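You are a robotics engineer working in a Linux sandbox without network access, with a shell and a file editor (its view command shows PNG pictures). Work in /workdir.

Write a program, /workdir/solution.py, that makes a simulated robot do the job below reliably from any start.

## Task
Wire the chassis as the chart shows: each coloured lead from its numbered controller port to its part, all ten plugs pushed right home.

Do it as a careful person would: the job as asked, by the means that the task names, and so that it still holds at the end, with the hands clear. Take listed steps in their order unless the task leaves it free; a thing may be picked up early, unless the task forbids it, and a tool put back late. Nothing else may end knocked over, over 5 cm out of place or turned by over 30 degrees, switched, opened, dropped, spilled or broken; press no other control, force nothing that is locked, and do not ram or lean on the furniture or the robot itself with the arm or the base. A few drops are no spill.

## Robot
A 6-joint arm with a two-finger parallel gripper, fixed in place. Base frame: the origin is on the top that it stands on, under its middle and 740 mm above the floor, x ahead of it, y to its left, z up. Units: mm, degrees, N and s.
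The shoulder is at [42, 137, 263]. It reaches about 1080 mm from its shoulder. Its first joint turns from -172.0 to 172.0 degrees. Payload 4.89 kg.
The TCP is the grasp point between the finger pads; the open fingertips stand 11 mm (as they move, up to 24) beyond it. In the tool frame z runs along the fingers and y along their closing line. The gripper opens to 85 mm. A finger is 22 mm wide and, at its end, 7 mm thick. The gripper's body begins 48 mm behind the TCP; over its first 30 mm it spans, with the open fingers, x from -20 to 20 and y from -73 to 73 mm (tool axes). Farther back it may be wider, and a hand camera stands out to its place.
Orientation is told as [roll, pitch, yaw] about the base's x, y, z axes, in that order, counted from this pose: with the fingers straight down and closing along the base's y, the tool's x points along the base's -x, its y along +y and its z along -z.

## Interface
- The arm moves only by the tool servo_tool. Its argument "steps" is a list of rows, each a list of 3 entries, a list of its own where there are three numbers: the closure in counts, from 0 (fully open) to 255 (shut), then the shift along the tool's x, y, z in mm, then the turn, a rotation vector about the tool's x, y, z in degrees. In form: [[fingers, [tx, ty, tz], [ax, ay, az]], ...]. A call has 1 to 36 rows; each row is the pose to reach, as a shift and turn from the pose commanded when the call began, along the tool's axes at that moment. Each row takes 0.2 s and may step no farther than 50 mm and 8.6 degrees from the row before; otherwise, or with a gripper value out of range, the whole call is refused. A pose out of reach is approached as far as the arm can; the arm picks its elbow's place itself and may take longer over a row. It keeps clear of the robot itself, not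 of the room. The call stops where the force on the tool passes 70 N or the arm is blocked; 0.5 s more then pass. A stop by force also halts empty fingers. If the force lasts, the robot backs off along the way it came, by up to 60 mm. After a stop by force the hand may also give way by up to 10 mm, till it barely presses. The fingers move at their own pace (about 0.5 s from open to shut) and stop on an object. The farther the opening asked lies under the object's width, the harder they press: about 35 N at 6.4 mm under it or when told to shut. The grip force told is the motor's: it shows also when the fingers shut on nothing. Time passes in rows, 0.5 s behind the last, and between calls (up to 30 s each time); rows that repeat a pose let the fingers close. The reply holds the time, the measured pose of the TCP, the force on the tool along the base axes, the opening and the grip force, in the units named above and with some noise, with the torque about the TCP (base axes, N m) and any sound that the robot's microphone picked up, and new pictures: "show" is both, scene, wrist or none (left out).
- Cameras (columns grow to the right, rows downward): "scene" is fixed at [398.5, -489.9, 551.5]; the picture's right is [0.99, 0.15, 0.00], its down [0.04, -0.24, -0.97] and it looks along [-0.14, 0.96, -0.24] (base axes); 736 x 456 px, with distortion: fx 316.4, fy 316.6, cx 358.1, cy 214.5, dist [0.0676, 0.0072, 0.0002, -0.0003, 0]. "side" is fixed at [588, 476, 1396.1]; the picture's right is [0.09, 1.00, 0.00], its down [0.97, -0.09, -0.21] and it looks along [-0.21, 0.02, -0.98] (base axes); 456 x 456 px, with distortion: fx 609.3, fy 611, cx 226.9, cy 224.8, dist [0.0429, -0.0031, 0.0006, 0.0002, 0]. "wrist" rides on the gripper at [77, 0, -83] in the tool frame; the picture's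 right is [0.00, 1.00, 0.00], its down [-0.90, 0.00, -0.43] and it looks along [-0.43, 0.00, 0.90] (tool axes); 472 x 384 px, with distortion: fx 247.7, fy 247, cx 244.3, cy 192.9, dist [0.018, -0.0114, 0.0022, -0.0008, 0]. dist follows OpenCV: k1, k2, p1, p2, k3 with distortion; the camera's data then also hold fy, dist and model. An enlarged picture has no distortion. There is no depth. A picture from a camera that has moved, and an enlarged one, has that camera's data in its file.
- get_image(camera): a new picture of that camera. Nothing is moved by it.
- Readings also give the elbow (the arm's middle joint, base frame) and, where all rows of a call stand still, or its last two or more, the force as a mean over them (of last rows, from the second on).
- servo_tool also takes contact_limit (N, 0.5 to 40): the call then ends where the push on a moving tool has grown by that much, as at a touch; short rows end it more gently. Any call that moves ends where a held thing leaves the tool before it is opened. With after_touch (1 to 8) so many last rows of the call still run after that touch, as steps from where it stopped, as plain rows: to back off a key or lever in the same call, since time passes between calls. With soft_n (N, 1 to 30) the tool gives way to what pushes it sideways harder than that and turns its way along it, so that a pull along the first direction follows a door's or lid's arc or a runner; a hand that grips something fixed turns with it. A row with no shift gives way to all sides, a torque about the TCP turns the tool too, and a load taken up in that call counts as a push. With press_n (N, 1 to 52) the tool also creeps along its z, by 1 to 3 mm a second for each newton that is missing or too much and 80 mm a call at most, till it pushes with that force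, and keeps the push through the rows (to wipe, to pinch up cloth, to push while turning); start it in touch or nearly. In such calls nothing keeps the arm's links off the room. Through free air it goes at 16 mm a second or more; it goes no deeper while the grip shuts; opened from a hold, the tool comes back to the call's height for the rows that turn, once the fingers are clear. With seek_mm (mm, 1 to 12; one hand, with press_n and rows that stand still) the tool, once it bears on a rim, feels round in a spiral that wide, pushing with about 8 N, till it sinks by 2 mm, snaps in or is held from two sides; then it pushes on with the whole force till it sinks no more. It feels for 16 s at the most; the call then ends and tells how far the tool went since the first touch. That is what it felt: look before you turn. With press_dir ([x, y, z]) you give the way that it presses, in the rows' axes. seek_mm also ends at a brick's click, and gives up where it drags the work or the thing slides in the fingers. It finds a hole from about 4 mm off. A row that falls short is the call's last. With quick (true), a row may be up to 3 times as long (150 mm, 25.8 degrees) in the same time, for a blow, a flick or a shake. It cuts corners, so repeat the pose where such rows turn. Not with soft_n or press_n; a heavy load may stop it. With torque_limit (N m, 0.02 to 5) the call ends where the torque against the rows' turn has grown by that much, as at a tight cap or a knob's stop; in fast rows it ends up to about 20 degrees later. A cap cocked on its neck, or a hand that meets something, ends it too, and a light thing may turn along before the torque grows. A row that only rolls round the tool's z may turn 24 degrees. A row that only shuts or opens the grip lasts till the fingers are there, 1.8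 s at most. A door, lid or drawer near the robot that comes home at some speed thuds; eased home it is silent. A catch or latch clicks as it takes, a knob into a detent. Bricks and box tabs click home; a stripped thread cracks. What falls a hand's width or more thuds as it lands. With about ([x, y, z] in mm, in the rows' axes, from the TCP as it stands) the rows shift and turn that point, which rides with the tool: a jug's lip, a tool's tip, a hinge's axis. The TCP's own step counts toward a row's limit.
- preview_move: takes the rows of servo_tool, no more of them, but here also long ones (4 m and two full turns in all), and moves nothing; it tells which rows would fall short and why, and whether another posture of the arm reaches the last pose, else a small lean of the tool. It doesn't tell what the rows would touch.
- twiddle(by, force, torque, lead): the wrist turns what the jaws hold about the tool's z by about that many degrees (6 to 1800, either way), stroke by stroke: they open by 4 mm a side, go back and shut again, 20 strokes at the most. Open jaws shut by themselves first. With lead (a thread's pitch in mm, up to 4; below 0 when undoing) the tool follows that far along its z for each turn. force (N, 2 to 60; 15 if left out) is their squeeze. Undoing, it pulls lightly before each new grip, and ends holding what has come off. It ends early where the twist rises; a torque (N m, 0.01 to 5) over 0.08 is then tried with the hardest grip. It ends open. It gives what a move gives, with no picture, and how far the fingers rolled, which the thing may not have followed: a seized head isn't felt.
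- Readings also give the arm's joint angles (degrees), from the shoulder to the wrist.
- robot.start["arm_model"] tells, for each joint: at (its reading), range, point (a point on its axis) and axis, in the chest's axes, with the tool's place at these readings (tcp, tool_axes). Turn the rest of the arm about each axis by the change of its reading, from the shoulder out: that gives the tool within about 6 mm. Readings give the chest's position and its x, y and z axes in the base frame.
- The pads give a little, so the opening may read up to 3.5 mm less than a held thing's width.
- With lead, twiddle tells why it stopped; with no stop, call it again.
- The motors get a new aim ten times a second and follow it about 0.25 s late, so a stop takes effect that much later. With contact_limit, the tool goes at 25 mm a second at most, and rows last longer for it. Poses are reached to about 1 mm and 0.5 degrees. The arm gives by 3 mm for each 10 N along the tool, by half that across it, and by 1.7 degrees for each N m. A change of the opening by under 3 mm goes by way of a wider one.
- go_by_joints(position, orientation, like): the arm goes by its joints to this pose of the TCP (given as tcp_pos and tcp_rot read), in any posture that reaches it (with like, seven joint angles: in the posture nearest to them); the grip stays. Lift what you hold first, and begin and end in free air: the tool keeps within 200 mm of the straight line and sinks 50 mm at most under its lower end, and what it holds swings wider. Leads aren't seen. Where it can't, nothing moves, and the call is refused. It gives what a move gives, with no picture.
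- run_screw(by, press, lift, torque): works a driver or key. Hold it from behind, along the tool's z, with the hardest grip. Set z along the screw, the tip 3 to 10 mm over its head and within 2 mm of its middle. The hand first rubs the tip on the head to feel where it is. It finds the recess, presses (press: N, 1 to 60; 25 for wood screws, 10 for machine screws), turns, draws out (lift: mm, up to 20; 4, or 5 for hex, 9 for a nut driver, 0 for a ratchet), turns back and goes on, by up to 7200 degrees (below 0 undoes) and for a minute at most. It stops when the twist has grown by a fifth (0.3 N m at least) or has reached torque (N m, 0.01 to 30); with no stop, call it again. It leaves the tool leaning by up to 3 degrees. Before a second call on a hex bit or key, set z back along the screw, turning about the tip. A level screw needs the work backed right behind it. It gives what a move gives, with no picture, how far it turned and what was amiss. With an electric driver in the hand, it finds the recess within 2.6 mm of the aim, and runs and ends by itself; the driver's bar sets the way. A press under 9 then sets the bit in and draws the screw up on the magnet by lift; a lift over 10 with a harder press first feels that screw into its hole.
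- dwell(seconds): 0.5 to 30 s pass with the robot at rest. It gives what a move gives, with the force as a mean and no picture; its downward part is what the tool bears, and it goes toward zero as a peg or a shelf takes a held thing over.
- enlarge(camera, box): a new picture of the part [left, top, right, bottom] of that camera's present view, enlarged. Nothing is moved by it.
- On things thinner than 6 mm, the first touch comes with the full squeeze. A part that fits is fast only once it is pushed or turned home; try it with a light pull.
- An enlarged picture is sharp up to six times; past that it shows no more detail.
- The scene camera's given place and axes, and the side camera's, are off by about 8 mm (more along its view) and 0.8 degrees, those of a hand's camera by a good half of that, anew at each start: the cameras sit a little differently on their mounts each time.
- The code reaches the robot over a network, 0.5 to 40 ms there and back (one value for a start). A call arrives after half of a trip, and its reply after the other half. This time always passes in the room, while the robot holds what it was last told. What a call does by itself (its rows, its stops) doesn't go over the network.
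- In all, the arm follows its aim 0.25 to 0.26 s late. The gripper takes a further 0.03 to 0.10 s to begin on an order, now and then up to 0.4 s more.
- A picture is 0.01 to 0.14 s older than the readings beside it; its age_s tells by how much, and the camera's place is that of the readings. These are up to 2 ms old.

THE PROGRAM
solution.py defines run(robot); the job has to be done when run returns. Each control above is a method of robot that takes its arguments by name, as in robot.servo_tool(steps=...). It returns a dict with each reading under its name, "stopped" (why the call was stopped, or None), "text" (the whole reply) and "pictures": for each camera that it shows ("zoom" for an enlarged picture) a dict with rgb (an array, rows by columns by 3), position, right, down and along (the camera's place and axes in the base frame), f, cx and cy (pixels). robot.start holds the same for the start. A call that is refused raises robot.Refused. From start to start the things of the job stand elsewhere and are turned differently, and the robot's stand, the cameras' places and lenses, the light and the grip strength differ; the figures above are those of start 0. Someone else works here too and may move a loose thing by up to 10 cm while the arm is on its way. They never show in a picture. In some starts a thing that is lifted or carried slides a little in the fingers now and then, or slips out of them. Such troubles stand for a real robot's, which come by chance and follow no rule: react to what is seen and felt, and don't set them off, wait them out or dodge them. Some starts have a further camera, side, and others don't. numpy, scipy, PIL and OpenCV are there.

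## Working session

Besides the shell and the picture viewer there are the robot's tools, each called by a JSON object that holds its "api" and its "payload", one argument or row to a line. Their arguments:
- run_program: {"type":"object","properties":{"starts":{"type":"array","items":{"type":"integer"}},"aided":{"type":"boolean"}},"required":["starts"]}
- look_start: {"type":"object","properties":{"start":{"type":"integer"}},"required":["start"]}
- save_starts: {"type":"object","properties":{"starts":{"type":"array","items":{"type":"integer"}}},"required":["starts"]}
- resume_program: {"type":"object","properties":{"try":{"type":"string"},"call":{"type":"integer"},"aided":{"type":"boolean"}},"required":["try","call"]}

Start 0 reads:
time: 0.0
tcp_pos: [576.1, 203.1, 321.3]
tcp_rot: [0.0, 0.0, 0.0]
force: [0.3, -0.6, 0.6]
torque: [0.0, -0.02, 0.0]
grip_width: 85.3
grasp_force: 0.1
joint angles: [7.4, 8.9, 0.0, 98.9, 107.7, 90.0, 7.5]
elbow: [121.0, 14.3, 682.4]
chest position: [-0.8, -0.1, 263.2]
chest axes: [[1.0, 0.0009, 0.0], [-0.0009, 1.0, 0.0], [0.0, 0.0, 1.0]]
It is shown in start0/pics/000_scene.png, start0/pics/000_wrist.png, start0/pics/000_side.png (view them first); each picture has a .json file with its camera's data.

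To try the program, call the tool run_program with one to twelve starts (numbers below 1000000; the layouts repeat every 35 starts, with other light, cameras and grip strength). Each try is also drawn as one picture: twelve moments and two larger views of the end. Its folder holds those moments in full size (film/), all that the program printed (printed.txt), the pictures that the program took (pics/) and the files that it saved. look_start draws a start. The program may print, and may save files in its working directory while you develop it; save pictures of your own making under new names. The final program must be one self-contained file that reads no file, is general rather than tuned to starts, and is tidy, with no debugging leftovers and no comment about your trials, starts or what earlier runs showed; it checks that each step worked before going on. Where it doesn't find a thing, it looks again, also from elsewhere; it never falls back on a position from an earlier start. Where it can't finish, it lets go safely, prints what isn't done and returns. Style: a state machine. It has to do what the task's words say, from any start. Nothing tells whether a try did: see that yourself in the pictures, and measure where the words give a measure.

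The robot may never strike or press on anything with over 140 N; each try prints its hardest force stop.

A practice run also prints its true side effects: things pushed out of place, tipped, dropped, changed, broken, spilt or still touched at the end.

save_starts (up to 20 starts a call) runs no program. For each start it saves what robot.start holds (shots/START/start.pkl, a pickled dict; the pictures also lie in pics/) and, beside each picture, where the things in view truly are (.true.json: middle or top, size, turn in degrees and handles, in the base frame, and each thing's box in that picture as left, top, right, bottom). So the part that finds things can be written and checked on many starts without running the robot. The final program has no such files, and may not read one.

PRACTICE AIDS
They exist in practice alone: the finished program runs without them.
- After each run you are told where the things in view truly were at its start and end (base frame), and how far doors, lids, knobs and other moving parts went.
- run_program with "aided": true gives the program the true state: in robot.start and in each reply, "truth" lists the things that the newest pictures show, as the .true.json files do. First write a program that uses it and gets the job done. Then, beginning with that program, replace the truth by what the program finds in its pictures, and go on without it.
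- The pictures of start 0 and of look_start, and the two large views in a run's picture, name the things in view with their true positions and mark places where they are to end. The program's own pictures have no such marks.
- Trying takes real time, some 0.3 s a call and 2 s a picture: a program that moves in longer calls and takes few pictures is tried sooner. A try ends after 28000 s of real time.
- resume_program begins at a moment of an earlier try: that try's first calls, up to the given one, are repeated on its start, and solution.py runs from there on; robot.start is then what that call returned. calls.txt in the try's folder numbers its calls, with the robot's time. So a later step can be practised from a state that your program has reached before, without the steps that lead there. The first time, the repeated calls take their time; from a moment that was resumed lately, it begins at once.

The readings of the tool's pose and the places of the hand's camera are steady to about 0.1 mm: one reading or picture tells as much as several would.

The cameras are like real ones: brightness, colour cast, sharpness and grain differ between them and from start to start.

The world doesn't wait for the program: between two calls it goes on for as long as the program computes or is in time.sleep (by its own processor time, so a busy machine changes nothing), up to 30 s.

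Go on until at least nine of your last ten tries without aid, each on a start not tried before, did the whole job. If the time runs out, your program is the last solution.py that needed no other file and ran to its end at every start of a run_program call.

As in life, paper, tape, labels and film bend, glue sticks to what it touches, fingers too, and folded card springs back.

```bash
cd /workdir; ls -laR . | head -50; cat start0/pics/*.json; nproc; free -g; python3 -c "import cv2, scipy, numpy; print(cv2.__version__, scipy.__version__, numpy.__version__)"; python3 --version
```

```text
.:
total 16
drwxr-xr-x  4 agent agent 4096 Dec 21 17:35 .
drwxr-xr-x 22 root  root  4096 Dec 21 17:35 ..
drwxr-xr-x  2 agent agent 4096 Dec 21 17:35 pics
drwxr-xr-x  3 agent agent 4096 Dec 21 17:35 start0

./pics:
total 8
drwxr-xr-x 2 agent agent 4096 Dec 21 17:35 .
drwxr-xr-x 4 agent agent 4096 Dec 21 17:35 ..

./start0:
total 12
drwxr-xr-x 3 agent agent 4096 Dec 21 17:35 .
drwxr-xr-x 4 agent agent 4096 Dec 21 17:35 ..
drwxr-xr-x 2 agent agent 4096 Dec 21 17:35 pics

./start0/pics:
total 936
drwxr-xr-x 2 agent agent   4096 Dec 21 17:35 .
drwxr-xr-x 3 agent agent   4096 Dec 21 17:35 ..
-rw-r--r-- 1 agent agent    273 Jan  1  1970 000_scene.json
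-rw-r--r-- 1 agent agent 424011 Jan  1  1970 000_scene.png
-rw-r--r-- 1 agent agent    273 Jan  1  1970 000_side.json
-rw-r--r-- 1 agent agent 295245 Jan  1  1970 000_side.png
-rw-r--r-- 1 agent agent    268 Jan  1  1970 000_wrist.json
-rw-r--r-- 1 agent agent 211751 Jan  1  1970 000_wrist.png
{"position": [398.5, -489.9, 551.5], "right": [0.9892, 0.1463, 0.0], "down": [0.0358, -0.2418, -0.9697], "along": [-0.1419, 0.9592, -0.2444], "f": 316.4, "cx": 358.1, "cy": 214.5, "fy": 316.6, "dist": [0.0676, 0.0072, 0.0002, -0.0003, 0], "model": "radial", "age_s": 0.078}{"position": [588.0, 476.0, 1396.1], "right": [0.0917, 0.9958, 0.0], "down": [0.9736, -0.0896, -0.2101], "along": [-0.2092, 0.0193, -0.9777], "f": 609.3, "cx": 226.9, "cy": 224.8, "fy": 611.0, "dist": [0.0429, -0.0031, 0.0006, 0.0002, 0], "model": "radial", "age_s": 0.092}{"position": [498.8, 201.6, 405.2], "right": [-0.0007, 1.0, 0.0016], "down": [0.9025, -0.0, 0.4307], "along": [0.4307, 0.0017, -0.9025], "f": 247.7, "cx": 244.3, "cy": 192.9, "fy": 247.0, "dist": [0.018, -0.0114, 0.0022, -0.0008, 0], "model": "radial", "age_s": 0.022}2
               total        used        free      shared  buff/cache   available
Mem:               3           0           3           0           0           3
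Swap:              0           0           0
4.12.0 1.16.1 2.3.5
Python 3.13.15
```

View /workdir/start0/pics/000_scene.png

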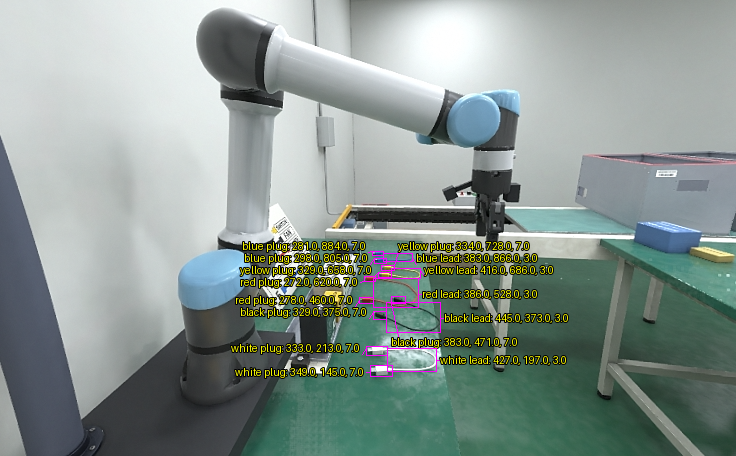

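View /workdir/start0/pics/000_wrist.png

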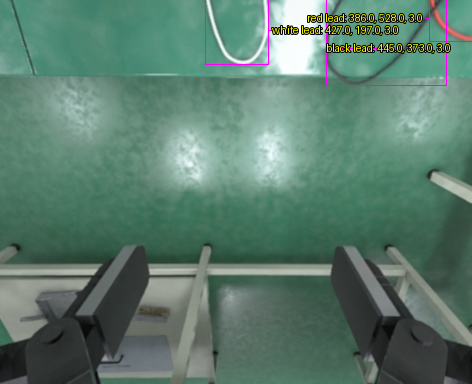

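View /workdir/start0/pics/000_side.png

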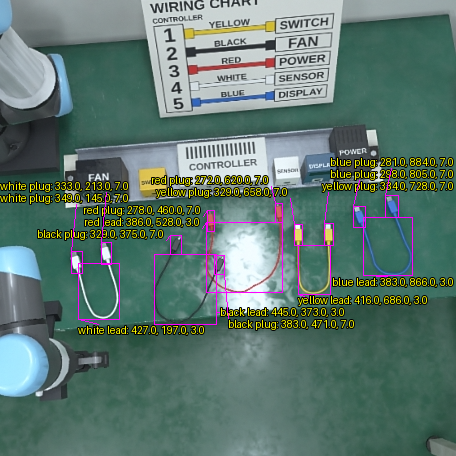

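{"api": "save_starts", "payload": {
  "starts": [0,1,2,3,4,5,6,7,8,9,10,11,12,13,14,15,16,17,18,19]
}}

```text
shots/0: start.pkl, pics/000_scene.true.json, pics/000_wrist.true.json, pics/000_side.true.json
shots/1: start.pkl, pics/000_scene.true.json, pics/000_wrist.true.json, pics/000_side.true.json
shots/2: start.pkl, pics/000_scene.true.json, pics/000_wrist.true.json, pics/000_side.true.json
shots/3: start.pkl, pics/000_scene.true.json, pics/000_wrist.true.json, pics/000_side.true.json
shots/4: start.pkl, pics/000_scene.true.json, pics/000_wrist.true.json, pics/000_side.true.json
shots/5: start.pkl, pics/000_scene.true.json, pics/000_wrist.true.json, pics/000_side.true.json
shots/6: start.pkl, pics/000_scene.true.json, pics/000_wrist.true.json, pics/000_side.true.json
shots/7: start.pkl, pics/000_scene.true.json, pics/000_wrist.true.json, pics/000_side.true.json
shots/8: start.pkl, pics/000_scene.true.json, pics/000_wrist.true.json, pics/000_side.true.json
shots/9: start.pkl, pics/000_scene.true.json, pics/000_wrist.true.json, pics/000_side.true.json
shots/10: start.pkl, pics/000_scene.true.json, pics/000_wrist.true.json, pics/000_side.true.json
shots/11: start.pkl, pics/000_scene.true.json, pics/000_wrist.true.json, pics/000_side.true.json
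shots/12: start.pkl, pics/000_scene.true.json, pics/000_wrist.true.json, pics/000_side.true.json
shots/13: start.pkl, pics/000_scene.true.json, pics/000_wrist.true.json, pics/000_side.true.json
shots/14: start.pkl, pics/000_scene.true.json, pics/000_wrist.true.json, pics/000_side.true.json
shots/15: start.pkl, pics/000_scene.true.json, pics/000_wrist.true.json, pics/000_side.true.json
shots/16: start.pkl, pics/000_scene.true.json, pics/000_wrist.true.json, pics/000_side.true.json
shots/17: start.pkl, pics/000_scene.true.json, pics/000_wrist.true.json, pics/000_side.true.json
shots/18: start.pkl, pics/000_scene.true.json, pics/000_wrist.true.json, pics/000_side.true.json
shots/19: start.pkl, pics/000_scene.true.json, pics/000_wrist.true.json, pics/000_side.true.json
```

{"api": "look_start", "payload": {
  "start": 1
}}

```text
time: 0.0
tcp_pos: [586.5, 114.1, 321.6]
tcp_rot: [0.0, 0.0, -0.1]
force: [-0.2, -0.3, -0.4]
torque: [-0.04, -0.01, 0.02]
grip_width: 85.1
grasp_force: 0.1
joint angles: [-2.2, 6.8, 0.0, 101.3, 108.0, 90.0, -2.1]
elbow: [108.6, 4.9, 685.5]
chest position: [-0.6, -0.0, 263.0]
chest axes: [[1.0, 0.0004, 0.0], [-0.0004, 1.0, 0.0], [0.0, 0.0, 1.0]]
pictures: runs/002_start1/pics/000_scene.png, runs/002_start1/pics/000_wrist.png, runs/002_start1/pics/000_side.png
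```

```bash
cd /workdir; ls shots/0 shots/0/pics; for f in shots/0/pics/*.true.json; do echo $f; cat $f; echo; done; python3 -c "
import pickle
s=pickle.load(open('shots/0/start.pkl','rb'))
for k,v in s.items():
    if k=='pictures':
        for c,p in v.items(): print(c,{a:(b if a!='rgb' else b.shape) for a,b in p.items()})
    else: print(k,v)
"
```

```text
shots/0:
pics
start.pkl

shots/0/pics:
000_scene.json
000_scene.png
000_scene.true.json
000_side.json
000_side.png
000_side.true.json
000_wrist.json
000_wrist.png
000_wrist.true.json
shots/0/pics/000_scene.true.json
{"time_s": 0.0, "things": [{"name": "yellow lead", "centre": [416.0, 686.0, 3.0], "corners": [[352.0, 657.0, 7.0], [453.0, 656.0, 2.0], [455.0, 709.0, 2.0], [358.0, 726.0, 7.0]], "top_z": 7.0, "box": [391, 268, 420, 278]}, {"name": "yellow plug", "centre": [329.0, 658.0, 7.0], "size": [17.0, 14.0, 51.0], "yaw": 85.0, "tilt": 90, "foot_top_z": [0.0, 14.0], "box": [378, 272, 391, 277]}, {"name": "yellow plug", "centre": [334.0, 728.0, 7.0], "size": [17.0, 14.0, 51.0], "yaw": 85.0, "tilt": 90, "foot_top_z": [0.0, 14.0], "box": [381, 265, 394, 270]}, {"name": "black lead", "centre": [445.0, 373.0, 3.0], "corners": [[348.0, 364.0, 7.0], [470.0, 321.0, 2.0], [506.0, 374.0, 2.0], [402.0, 460.0, 7.0]], "top_z": 7.0, "box": [386, 302, 440, 332]}, {"name": "black plug", "centre": [329.0, 375.0, 7.0], "size": [14.0, 14.0, 48.0], "yaw": 61.0, "tilt": 90, "foot_top_z": [0.0, 14.0], "box": [373, 311, 386, 319]}, {"name": "black plug", "centre": [383.0, 471.0, 7.0], "size": [14.0, 14.0, 48.0], "yaw": 61.0, "tilt": 90, "foot_top_z": [0.0, 14.0], "box": [391, 296, 405, 303]}, {"name": "red lead", "centre": [386.0, 528.0, 3.0], "corners": [[294.0, 620.0, 7.0], [299.0, 460.0, 7.0], [425.0, 461.0, 2.0], [416.0, 587.0, 2.0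]], "top_z": 7.0, "box": [373, 278, 418, 307]}, {"name": "red plug", "centre": [278.0, 460.0, 7.0], "size": [14.0, 14.0, 48.0], "yaw": 92.0, "tilt": 90, "foot_top_z": [0.0, 14.0], "box": [359, 297, 373, 303]}, {"name": "red plug", "centre": [272.0, 620.0, 7.0], "size": [14.0, 14.0, 48.0], "yaw": 92.0, "tilt": 90, "foot_top_z": [0.0, 14.0], "box": [364, 276, 375, 281]}, {"name": "white lead", "centre": [427.0, 197.0, 3.0], "corners": [[356.0, 218.0, 7.0], [371.0, 150.0, 7.0], [474.0, 184.0, 2.0], [466.0, 225.0, 2.0]], "top_z": 7.0, "box": [387, 348, 436, 371]}, {"name": "white plug", "centre": [349.0, 145.0, 7.0], "size": [17.0, 14.0, 51.0], "yaw": 102.0, "tilt": 90, "foot_top_z": [0.0, 14.0], "box": [370, 365, 392, 376]}, {"name": "white plug", "centre": [333.0, 213.0, 7.0], "size": [17.0, 14.0, 51.0], "yaw": 102.0, "tilt": 90, "foot_top_z": [0.0, 14.0], "box": [366, 346, 387, 355]}, {"name": "blue lead", "centre": [383.0, 866.0, 3.0], "corners": [[304.0, 889.0, 7.0], [321.0, 811.0, 7.0], [431.0, 843.0, 2.0], [420.0, 905.0, 2.0]], "top_z": 7.0, "box": [383, 253, 412, 261]}, {"name": "blue plug", "centre": [298.0, 805.0, 7.0], "size": [17.0, 14.0, 51.0], "yaw": 103.0, "tilt": 90, "foot_top_z": [0.0, 14.0], "box": [374, 258, 386, 263]}, {"name": "blue plug", "centre": [281.0, 884.0, 7.0], "size": [17.0, 14.0, 51.0], "yaw": 103.0, "tilt": 90, "foot_top_z": [0.0, 14.0], "box": [372, 251, 383, 255]}]}
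shots/0/pics/000_side.true.json
{"time_s": 0.0, "things": [{"name": "yellow lead", "centre": [416.0, 686.0, 3.0], "corners": [[352.0, 657.0, 7.0], [453.0, 656.0, 2.0], [455.0, 709.0, 2.0], [358.0, 726.0, 7.0]], "top_z": 7.0, "box": [298, 245, 330, 294]}, {"name": "yellow plug", "centre": [329.0, 658.0, 7.0], "size": [17.0, 14.0, 51.0], "yaw": 85.0, "tilt": 90, "foot_top_z": [0.0, 14.0], "box": [294, 224, 302, 245]}, {"name": "yellow plug", "centre": [334.0, 728.0, 7.0], "size": [17.0, 14.0, 51.0], "yaw": 85.0, "tilt": 90, "foot_top_z": [0.0, 14.0], "box": [324, 223, 333, 245]}, {"name": "black lead", "centre": [445.0, 373.0, 3.0], "corners": [[348.0, 364.0, 7.0], [470.0, 321.0, 2.0], [506.0, 374.0, 2.0], [402.0, 460.0, 7.0]], "top_z": 7.0, "box": [154, 254, 216, 324]}, {"name": "black plug", "centre": [329.0, 375.0, 7.0], "size": [14.0, 14.0, 48.0], "yaw": 61.0, "tilt": 90, "foot_top_z": [0.0, 14.0], "box": [170, 235, 181, 254]}, {"name": "black plug", "centre": [383.0, 471.0, 7.0], "size": [14.0, 14.0, 48.0], "yaw": 61.0, "tilt": 90, "foot_top_z": [0.0, 14.0], "box": [214, 255, 224, 274]}, {"name": "red lead", "centre": [386.0, 528.0, 3.0], "corners": [[294.0, 620.0, 7.0], [299.0, 460.0, 7.0], [425.0, 461.0, 2.0], [416.0, 587.0, 2.0]], "top_z": 7.0, "box": [206, 222, 282, 292]}, {"name": "red plug", "centre": [278.0, 460.0, 7.0], "size": [14.0, 14.0, 48.0], "yaw": 92.0, "tilt": 90, "foot_top_z": [0.0, 14.0], "box": [207, 210, 214, 231]}, {"name": "red plug", "centre": [272.0, 620.0, 7.0], "size": [14.0, 14.0, 48.0], "yaw": 92.0, "tilt": 90, "foot_top_z": [0.0, 14.0], "box": [275, 203, 282, 222]}, {"name": "white lead", "centre": [427.0, 197.0, 3.0], "corners": [[356.0, 218.0, 7.0], [371.0, 150.0, 7.0], [474.0, 184.0, 2.0], [466.0, 225.0, 2.0]], "top_z": 7.0, "box": [78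, 263, 119, 319]}, {"name": "white plug", "centre": [349.0, 145.0, 7.0], "size": [17.0, 14.0, 51.0], "yaw": 102.0, "tilt": 90, "foot_top_z": [0.0, 14.0], "box": [71, 251, 82, 273]}, {"name": "white plug", "centre": [333.0, 213.0, 7.0], "size": [17.0, 14.0, 51.0], "yaw": 102.0, "tilt": 90, "foot_top_z": [0.0, 14.0], "box": [101, 242, 111, 264]}, {"name": "blue lead", "centre": [383.0, 866.0, 3.0], "corners": [[304.0, 889.0, 7.0], [321.0, 811.0, 7.0], [431.0, 843.0, 2.0], [420.0, 905.0, 2.0]], "top_z": 7.0, "box": [363, 217, 412, 275]}, {"name": "blue plug", "centre": [298.0, 805.0, 7.0], "size": [17.0, 14.0, 51.0], "yaw": 103.0, "tilt": 90, "foot_top_z": [0.0, 14.0], "box": [353, 206, 365, 227]}, {"name": "blue plug", "centre": [281.0, 884.0, 7.0], "size": [17.0, 14.0, 51.0], "yaw": 103.0, "tilt": 90, "foot_top_z": [0.0, 14.0], "box": [385, 195, 398, 217]}]}
shots/0/pics/000_wrist.true.json
{"time_s": 0.0, "things": [{"name": "yellow lead", "centre": [416.0, 686.0, 3.0], "corners": [[352.0, 657.0, 7.0], [453.0, 656.0, 2.0], [455.0, 709.0, 2.0], [358.0, 726.0, 7.0]], "top_z": 7.0}, {"name": "yellow plug", "centre": [329.0, 658.0, 7.0], "size": [17.0, 14.0, 51.0], "yaw": 85.0, "tilt": 90, "foot_top_z": [0.0, 14.0]}, {"name": "yellow plug", "centre": [334.0, 728.0, 7.0], "size": [17.0, 14.0, 51.0], "yaw": 85.0, "tilt": 90, "foot_top_z": [0.0, 14.0]}, {"name": "black lead", "centre": [445.0, 373.0, 3.0], "corners": [[348.0, 364.0, 7.0], [470.0, 321.0, 2.0], [506.0, 374.0, 2.0], [402.0, 460.0, 7.0]], "top_z": 7.0, "box": [326, -6, 446, 85]}, {"name": "black plug", "centre": [329.0, 375.0, 7.0], "size": [14.0, 14.0, 48.0], "yaw": 61.0, "tilt": 90, "foot_top_z": [0.0, 14.0]}, {"name": "black plug", "centre": [383.0, 471.0, 7.0], "size": [14.0, 14.0, 48.0], "yaw": 61.0, "tilt": 90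, "foot_top_z": [0.0, 14.0]}, {"name": "red lead", "centre": [386.0, 528.0, 3.0], "corners": [[294.0, 620.0, 7.0], [299.0, 460.0, 7.0], [425.0, 461.0, 2.0], [416.0, 587.0, 2.0]], "top_z": 7.0, "box": [429, -5, 490, 41]}, {"name": "red plug", "centre": [278.0, 460.0, 7.0], "size": [14.0, 14.0, 48.0], "yaw": 92.0, "tilt": 90, "foot_top_z": [0.0, 14.0]}, {"name": "red plug", "centre": [272.0, 620.0, 7.0], "size": [14.0, 14.0, 48.0], "yaw": 92.0, "tilt": 90, "foot_top_z": [0.0, 14.0]}, {"name": "white lead", "centre": [427.0, 197.0, 3.0], "corners": [[356.0, 218.0, 7.0], [371.0, 150.0, 7.0], [474.0, 184.0, 2.0], [466.0, 225.0, 2.0]], "top_z": 7.0, "box": [205, -6, 268, 64]}, {"name": "white plug", "centre": [349.0, 145.0, 7.0], "size": [17.0, 14.0, 51.0], "yaw": 102.0, "tilt": 90, "foot_top_z": [0.0, 14.0]}, {"name": "white plug", "centre": [333.0, 213.0, 7.0], "size": [17.0, 14.0, 51.0], "yaw": 102.0, "tilt": 90, "foot_top_z": [0.0, 14.0]}, {"name": "blue lead", "centre": [383.0, 866.0, 3.0], "corners": [[304.0, 889.0, 7.0], [321.0, 811.0, 7.0], [431.0, 843.0, 2.0], [420.0, 905.0, 2.0]], "top_z": 7.0}, {"name": "blue plug", "centre": [298.0, 805.0, 7.0], "size": [17.0, 14.0, 51.0], "yaw": 103.0, "tilt": 90, "foot_top_z": [0.0, 14.0]}, {"name": "blue plug", "centre": [281.0, 884.0, 7.0], "size": [17.0, 14.0, 51.0], "yaw": 103.0, "tilt": 90, "foot_top_z": [0.0, 14.0]}]}
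stopped None
text time: 0.0
tcp_pos: [576.1, 203.1, 321.3]
tcp_rot: [0.0, 0.0, 0.0]
force: [0.3, -0.6, 0.6]
torque: [0.0, -0.02, 0.0]
grip_width: 85.3
grasp_force: 0.1
joint angles: [7.4, 8.9, 0.0, 98.9, 107.7, 90.0, 7.5]
elbow: [121.0, 14.3, 682.4]
chest position: [-0.8, -0.1, 263.2]
chest axes: [[1.0, 0.0009, 0.0], [-0.0009, 1.0, 0.0], [0.0, 0.0, 1.0]]
time 0.0
tcp_pos [576.1, 203.1, 321.3]
tcp_rot [0.0, 0.0, 0.0]
force [0.3, -0.6, 0.6]
torque [0.0, -0.02, 0.0]
grip_width 85.3
grasp_force 0.1
joint angles [7.4, 8.9, 0.0, 98.9, 107.7, 90.0, 7.5]
elbow [121.0, 14.3, 682.4]
chest position [-0.8, -0.1, 263.2]
chest axes [[1.0, 0.0009, 0.0], [-0.0009, 1.0, 0.0], [0.0, 0.0, 1.0]]
scene {'position': array([ 398.5, -489.9,  551.5]), 'right': array([0.9892, 0.1463, 0.    ]), 'down': array([ 0.0358, -0.2418, -0.9697]), 'along': array([-0.1419,  0.9592, -0.2444]), 'f': 316.4, 'cx': 358.1, 'cy': 214.5, 'fy': 316.6, 'dist': array([ 0.0676,  0.0072,  0.0002, -0.0003,  0.    ]), 'model': 'radial', 'age_s': 0.078, 'rgb': (456, 736, 3)}
wrist {'position': array([498.8, 201.6, 405.2]), 'right': array([-7.0e-04,  1.0e+00,  1.6e-03]), 'down': array([ 0.9025, -0.    ,  0.4307]), 'along': array([ 0.4307,  0.0017, -0.9025]), 'f': 247.7, 'cx': 244.3, 'cy': 192.9, 'fy': 247.0, 'dist': array([ 0.018 , -0.0114,  0.0022, -0.0008,  0.    ]), 'model': 'radial', 'age_s': 0.022, 'rgb': (384, 472, 3)}
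side {'position': array([ 588. ,  476. , 1396.1]), 'right': array([0.0917, 0.9958, 0.    ]), 'down': array([ 0.9736, -0.0896, -0.2101]), 'along': array([-0.2092,  0.0193, -0.9777]), 'f': 609.3, 'cx': 226.9, 'cy': 224.8, 'fy': 611.0, 'dist': array([ 0.0429, -0.0031,  0.0006,  0.0002,  0.    ]), 'model': 'radial', 'age_s': 0.092, 'rgb': (456, 456, 3)}
arm_model {'at': [7.43, 8.86, 0.0, 98.89, 107.75, 89.99, 7.49], 'range': [[-170.0, 170.0], [-95.0, 112.0], [0.0, 0.0], [2.0, 164.0], [-66.0, 273.0], [-170.0, 170.0], [-175.0, 175.0]], 'point': [[60.0, 0.0, 0.0], [42.2, 136.8, 0.0], [42.2, 136.8, 0.0], [124.0, 15.4, 420.0], [494.2, 63.7, 300.4], [477.8, 189.6, 300.4], [577.0, 202.5, 200.4]], 'axis': [[0.0, 0.0, 1.0], [-0.1293, 0.9916, 0.0], [0.0, 0.0, 0.0], [-0.1293, 0.9916, 0.0], [0.1293, -0.9916, 0.0], [-0.9916, -0.1293, 0.0001], [-0.0001, 0.0002, -1.0]], 'slides': [False, False, False, False, False, False, False], 'tcp': [577.0, 202.6, 58.4], 'tool_axes': [[-1.0, 0.0011, 0.0001], [0.0011, 1.0, 0.0002], [-0.0001, 0.0002, -1.0]]}
```

{"api": "save_starts", "payload": {
  "starts": [20,21,22,23,24,25,26,27,28,29,30,31,32,33,34]
}}

```text
shots/20: start.pkl, pics/000_scene.true.json, pics/000_wrist.true.json, pics/000_side.true.json
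shots/21: start.pkl, pics/000_scene.true.json, pics/000_wrist.true.json, pics/000_side.true.json
shots/22: start.pkl, pics/000_scene.true.json, pics/000_wrist.true.json, pics/000_side.true.json
shots/23: start.pkl, pics/000_scene.true.json, pics/000_wrist.true.json, pics/000_side.true.json
shots/24: start.pkl, pics/000_scene.true.json, pics/000_wrist.true.json, pics/000_side.true.json
shots/25: start.pkl, pics/000_scene.true.json, pics/000_wrist.true.json, pics/000_side.true.json
shots/26: start.pkl, pics/000_scene.true.json, pics/000_wrist.true.json, pics/000_side.true.json
shots/27: start.pkl, pics/000_scene.true.json, pics/000_wrist.true.json, pics/000_side.true.json
shots/28: start.pkl, pics/000_scene.true.json, pics/000_wrist.true.json, pics/000_side.true.json
shots/29: start.pkl, pics/000_scene.true.json, pics/000_wrist.true.json, pics/000_side.true.json
shots/30: start.pkl, pics/000_scene.true.json, pics/000_wrist.true.json, pics/000_side.true.json
shots/31: start.pkl, pics/000_scene.true.json, pics/000_wrist.true.json, pics/000_side.true.json
shots/32: start.pkl, pics/000_scene.true.json, pics/000_wrist.true.json, pics/000_side.true.json
shots/33: start.pkl, pics/000_scene.true.json, pics/000_wrist.true.json, pics/000_side.true.json
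shots/34: start.pkl, pics/000_scene.true.json, pics/000_wrist.true.json, pics/000_side.true.json
```

```bash
cd /workdir; mkdir -p tools view; cat > tools/montage.py <<'E'
import pickle, numpy as np, cv2, sys
ims=[]
for i in range(35):
    s=pickle.load(open(f'shots/{i}/start.pkl','rb'))
    p=s['pictures']
    print(i,list(p),s['tcp_pos'],s['chest position'],[ (c,np.round(p[c]['position']).tolist(),p[c]['rgb'].shape[:2],p[c]['f']) for c in p])
    im=p['side']['rgb'].copy() if 'side' in p else np.zeros((456,456,3),np.uint8)
    im=cv2.resize(im,(456,456))
    cv2.putText(im,str(i),(5,440),0,1,(255,255,0),2)
    ims.append(im)
ims.append(np.zeros_like(ims[0]))
for k in range(3):
    m=np.vstack([np.hstack(ims[k*12+r*4:k*12+r*4+4]) for r in range(3)])
    cv2.imwrite(f'view/side{k}.png',m[...,::-1])
E
python3 tools/montage.py
```

```text
0 ['scene', 'wrist', 'side'] [576.1, 203.1, 321.3] [-0.8, -0.1, 263.2] [('scene', [398.0, -490.0, 552.0], (456, 736), 316.4), ('wrist', [499.0, 202.0, 405.0], (384, 472), 247.7), ('side', [588.0, 476.0, 1396.0], (456, 456), 609.3)]
1 ['scene', 'wrist', 'side'] [586.5, 114.1, 321.6] [-0.6, -0.0, 263.0] [('scene', [225.0, 498.0, 705.0], (456, 736), 305.9), ('wrist', [510.0, 114.0, 405.0], (384, 472), 247.7), ('side', [557.0, 531.0, 1063.0], (456, 456), 457.7)]
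2 ['scene', 'wrist', 'side'] [250.8, 535.1, 347.1] [-0.2, -0.2, 263.0] [('scene', [222.0, -640.0, 551.0], (456, 736), 334.3), ('wrist', [173.0, 534.0, 431.0], (384, 472), 247.7), ('side', [537.0, 653.0, 1393.0], (456, 456), 550.0)]
3 ['scene', 'wrist', 'side'] [168.0, 447.6, 352.3] [0.1, -0.2, 263.1] [('scene', [404.0, -492.0, 548.0], (456, 736), 342.7), ('wrist', [92.0, 446.0, 436.0], (384, 472), 247.7), ('side', [529.0, 445.0, 1037.0], (456, 456), 485.5)]
4 ['scene', 'wrist', 'side'] [489.1, 157.4, 313.1] [-0.9, -0.0, 263.1] [('scene', [220.0, -640.0, 554.0], (456, 736), 287.2), ('wrist', [411.0, 158.0, 397.0], (384, 472), 247.7), ('side', [506.0, 596.0, 1036.0], (456, 456), 397.8)]
5 ['scene', 'wrist', 'side'] [400.4, 345.1, 295.8] [-0.2, -0.3, 262.7] [('scene', [402.0, -642.0, 708.0], (456, 736), 392.6), ('wrist', [323.0, 346.0, 379.0], (384, 472), 247.7), ('side', [742.0, 988.0, 799.0], (456, 456), 451.2)]
6 ['scene', 'wrist', 'side'] [439.7, 181.5, 297.5] [-0.9, -0.2, 263.0] [('scene', [403.0, -642.0, 548.0], (456, 736), 292.9), ('wrist', [362.0, 181.0, 381.0], (384, 472), 247.7), ('side', [568.0, 488.0, 1041.0], (456, 456), 431.5)]
7 ['scene', 'wrist', 'side'] [502.6, 365.3, 288.6] [0.1, -0.2, 263.0] [('scene', [400.0, -640.0, 554.0], (456, 736), 298.2), ('wrist', [428.0, 366.0, 371.0], (384, 472), 247.7), ('side', [464.0, 728.0, 1044.0], (456, 456), 408.5)]
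8 ['scene', 'wrist', 'side'] [-27.5, 473.2, 391.4] [-0.0, -0.2, 263.0] [('scene', [396.0, -492.0, 549.0], (456, 736), 357.8), ('wrist', [-103.0, 473.0, 475.0], (384, 472), 247.7), ('side', [503.0, 520.0, 1054.0], (456, 456), 379.4)]
9 ['scene', 'wrist', 'side'] [427.6, 101.8, 354.1] [-0.0, -0.0, 263.1] [('scene', [217.0, -643.0, 707.0], (456, 736), 383.7), ('wrist', [350.0, 103.0, 438.0], (384, 472), 247.7), ('side', [711.0, 475.0, 1019.0], (456, 456), 394.5)]
10 ['scene', 'wrist', 'side'] [37.1, 472.7, 356.4] [-0.0, -0.2, 263.0] [('scene', [217.0, -642.0, 708.0], (456, 736), 389.9), ('wrist', [-41.0, 472.0, 440.0], (384, 472), 247.7), ('side', [516.0, 230.0, 995.0], (456, 456), 430.9)]
11 ['scene', 'wrist', 'side'] [285.0, 482.8, 334.1] [-0.1, -0.3, 262.9] [('scene', [219.0, -490.0, 547.0], (456, 736), 282.1), ('wrist', [208.0, 484.0, 418.0], (384, 472), 247.7), ('side', [538.0, 779.0, 1004.0], (456, 456), 381.0)]
12 ['scene', 'wrist', 'side'] [379.4, 405.3, 338.6] [0.0, -0.2, 263.0] [('scene', [222.0, -641.0, 709.0], (456, 736), 388.5), ('wrist', [301.0, 405.0, 422.0], (384, 472), 247.7), ('side', [664.0, 596.0, 1027.0], (456, 456), 401.8)]
13 ['scene', 'wrist', 'side'] [52.9, 471.5, 261.6] [-0.2, -0.1, 263.0] [('scene', [396.0, -642.0, 708.0], (456, 736), 279.5), ('wrist', [-24.0, 470.0, 345.0], (384, 472), 247.7), ('side', [467.0, 1308.0, 382.0], (456, 456), 477.3)]
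14 ['scene', 'wrist', 'side'] [500.1, 346.7, 347.3] [0.0, -0.2, 263.1] [('scene', [395.0, -492.0, 709.0], (456, 736), 369.9), ('wrist', [422.0, 348.0, 431.0], (384, 472), 247.7), ('side', [512.0, 547.0, 1020.0], (456, 456), 381.5)]
15 ['scene', 'wrist', 'side'] [-15.0, 484.7, 385.8] [0.0, -0.3, 263.3] [('scene', [396.0, 647.0, 705.0], (456, 736), 278.1), ('wrist', [-93.0, 485.0, 469.0], (384, 472), 247.7), ('side', [543.0, 736.0, 1057.0], (456, 456), 417.5)]
16 ['scene', 'wrist', 'side'] [442.5, 148.5, 285.7] [-0.8, -0.2, 262.9] [('scene', [403.0, -492.0, 548.0], (456, 736), 369.3), ('wrist', [366.0, 148.0, 369.0], (384, 472), 247.7), ('side', [492.0, 512.0, 1084.0], (456, 456), 453.8)]
17 ['scene', 'wrist', 'side'] [165.8, 624.9, 325.1] [0.0, -0.2, 263.0] [('scene', [396.0, 647.0, 544.0], (456, 736), 265.1), ('wrist', [89.0, 626.0, 409.0], (384, 472), 247.7), ('side', [607.0, 424.0, 1017.0], (456, 456), 493.8)]
18 ['scene', 'wrist', 'side'] [510.0, 193.4, 317.9] [-0.7, -0.2, 262.9] [('scene', [216.0, -492.0, 708.0], (456, 736), 340.9), ('wrist', [433.0, 193.0, 402.0], (384, 472), 247.7), ('side', [581.0, 328.0, 1011.0], (456, 456), 397.9)]
19 ['scene', 'wrist', 'side'] [67.6, 465.8, 362.4] [-0.0, -0.3, 262.9] [('scene', [398.0, 646.0, 704.0], (456, 736), 283.4), ('wrist', [-10.0, 465.0, 446.0], (384, 472), 247.7), ('side', [494.0, 582.0, 1082.0], (456, 456), 380.7)]
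20 ['scene', 'wrist', 'side'] [514.1, 315.6, 301.0] [-0.8, -0.2, 263.1] [('scene', [56.0, 502.0, 706.0], (456, 736), 313.0), ('wrist', [438.0, 315.0, 385.0], (384, 472), 247.7), ('side', [517.0, 600.0, 1036.0], (456, 456), 425.1)]
21 ['scene', 'wrist', 'side'] [469.3, 88.8, 372.3] [-0.8, -0.2, 263.1] [('scene', [221.0, -490.0, 551.0], (456, 736), 314.3), ('wrist', [393.0, 88.0, 456.0], (384, 472), 247.7), ('side', [622.0, 676.0, 1411.0], (456, 456), 500.4)]
22 ['scene', 'wrist', 'side'] [-77.7, 379.7, 383.2] [0.1, 0.0, 263.0] [('scene', [219.0, -491.0, 549.0], (456, 736), 370.5), ('wrist', [-154.0, 380.0, 467.0], (384, 472), 247.7), ('side', [595.0, 654.0, 1055.0], (456, 456), 400.8)]
23 ['scene', 'wrist', 'side'] [412.9, 207.5, 343.7] [-0.8, -0.0, 263.0] [('scene', [225.0, 498.0, 705.0], (456, 736), 285.8), ('wrist', [337.0, 209.0, 427.0], (384, 472), 247.7), ('side', [528.0, 635.0, 1044.0], (456, 456), 361.6)]
24 ['scene', 'wrist', 'side'] [357.8, 431.7, 382.3] [-0.2, -0.1, 263.0] [('scene', [220.0, -641.0, 549.0], (456, 736), 364.5), ('wrist', [282.0, 430.0, 463.0], (384, 472), 247.7), ('side', [646.0, 783.0, 1365.0], (456, 456), 599.2)]
25 ['scene', 'wrist', 'side'] [105.5, 638.2, 331.2] [-0.1, -0.2, 262.9] [('scene', [396.0, 500.0, 704.0], (456, 736), 295.8), ('wrist', [30.0, 638.0, 414.0], (384, 472), 247.7), ('side', [673.0, 320.0, 1356.0], (456, 456), 604.5)]
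26 ['scene', 'wrist', 'side'] [-76.5, 467.8, 380.5] [-0.0, -0.2, 262.9] [('scene', [218.0, -642.0, 548.0], (456, 736), 297.7), ('wrist', [-154.0, 469.0, 464.0], (384, 472), 247.7), ('side', [452.0, 392.0, 1087.0], (456, 456), 351.2)]
27 ['scene', 'wrist', 'side'] [497.9, 386.3, 356.2] [-0.7, -0.1, 263.0] [('scene', [396.0, -643.0, 708.0], (456, 736), 330.8), ('wrist', [421.0, 386.0, 440.0], (384, 472), 247.7), ('side', [429.0, 788.0, 1013.0], (456, 456), 447.5)]
28 ['scene', 'wrist', 'side'] [73.9, 474.4, 320.7] [-0.1, -0.2, 263.0] [('scene', [219.0, -640.0, 553.0], (456, 736), 331.3), ('wrist', [-4.0, 474.0, 404.0], (384, 472), 247.7), ('side', [556.0, 476.0, 1034.0], (456, 456), 443.9)]
29 ['scene', 'wrist', 'side'] [162.2, 438.7, 340.6] [-0.0, -0.2, 262.9] [('scene', [393.0, -494.0, 549.0], (456, 736), 278.3), ('wrist', [84.0, 439.0, 424.0], (384, 472), 247.7), ('side', [638.0, 480.0, 1367.0], (456, 456), 609.3)]
30 ['scene', 'wrist', 'side'] [292.4, 524.1, 299.0] [0.1, -0.3, 263.0] [('scene', [220.0, -492.0, 548.0], (456, 736), 347.4), ('wrist', [215.0, 524.0, 383.0], (384, 472), 247.7), ('side', [688.0, 878.0, 1351.0], (456, 456), 603.6)]
31 ['scene', 'wrist', 'side'] [-63.6, 382.6, 340.8] [-0.1, -0.2, 262.9] [('scene', [396.0, -641.0, 710.0], (456, 736), 361.5), ('wrist', [-142.0, 382.0, 424.0], (384, 472), 247.7), ('side', [527.0, 444.0, 1056.0], (456, 456), 404.4)]
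32 ['scene', 'wrist', 'side'] [25.1, 646.2, 262.0] [0.1, -0.2, 263.1] [('scene', [397.0, 647.0, 544.0], (456, 736), 277.2), ('wrist', [-52.0, 647.0, 345.0], (384, 472), 247.7), ('side', [446.0, 549.0, 1080.0], (456, 456), 386.3)]
33 ['scene', 'wrist', 'side'] [517.3, 124.8, 364.3] [-0.6, -0.1, 263.0] [('scene', [401.0, -491.0, 548.0], (456, 736), 311.0), ('wrist', [441.0, 124.0, 448.0], (384, 472), 247.7), ('side', [518.0, 464.0, 1056.0], (456, 456), 481.2)]
34 ['scene', 'wrist', 'side'] [-68.0, 469.0, 371.9] [-0.2, -0.1, 262.9] [('scene', [222.0, -491.0, 709.0], (456, 736), 340.8), ('wrist', [-144.0, 468.0, 456.0], (384, 472), 247.7), ('side', [503.0, 395.0, 1056.0], (456, 456), 362.0)]
```

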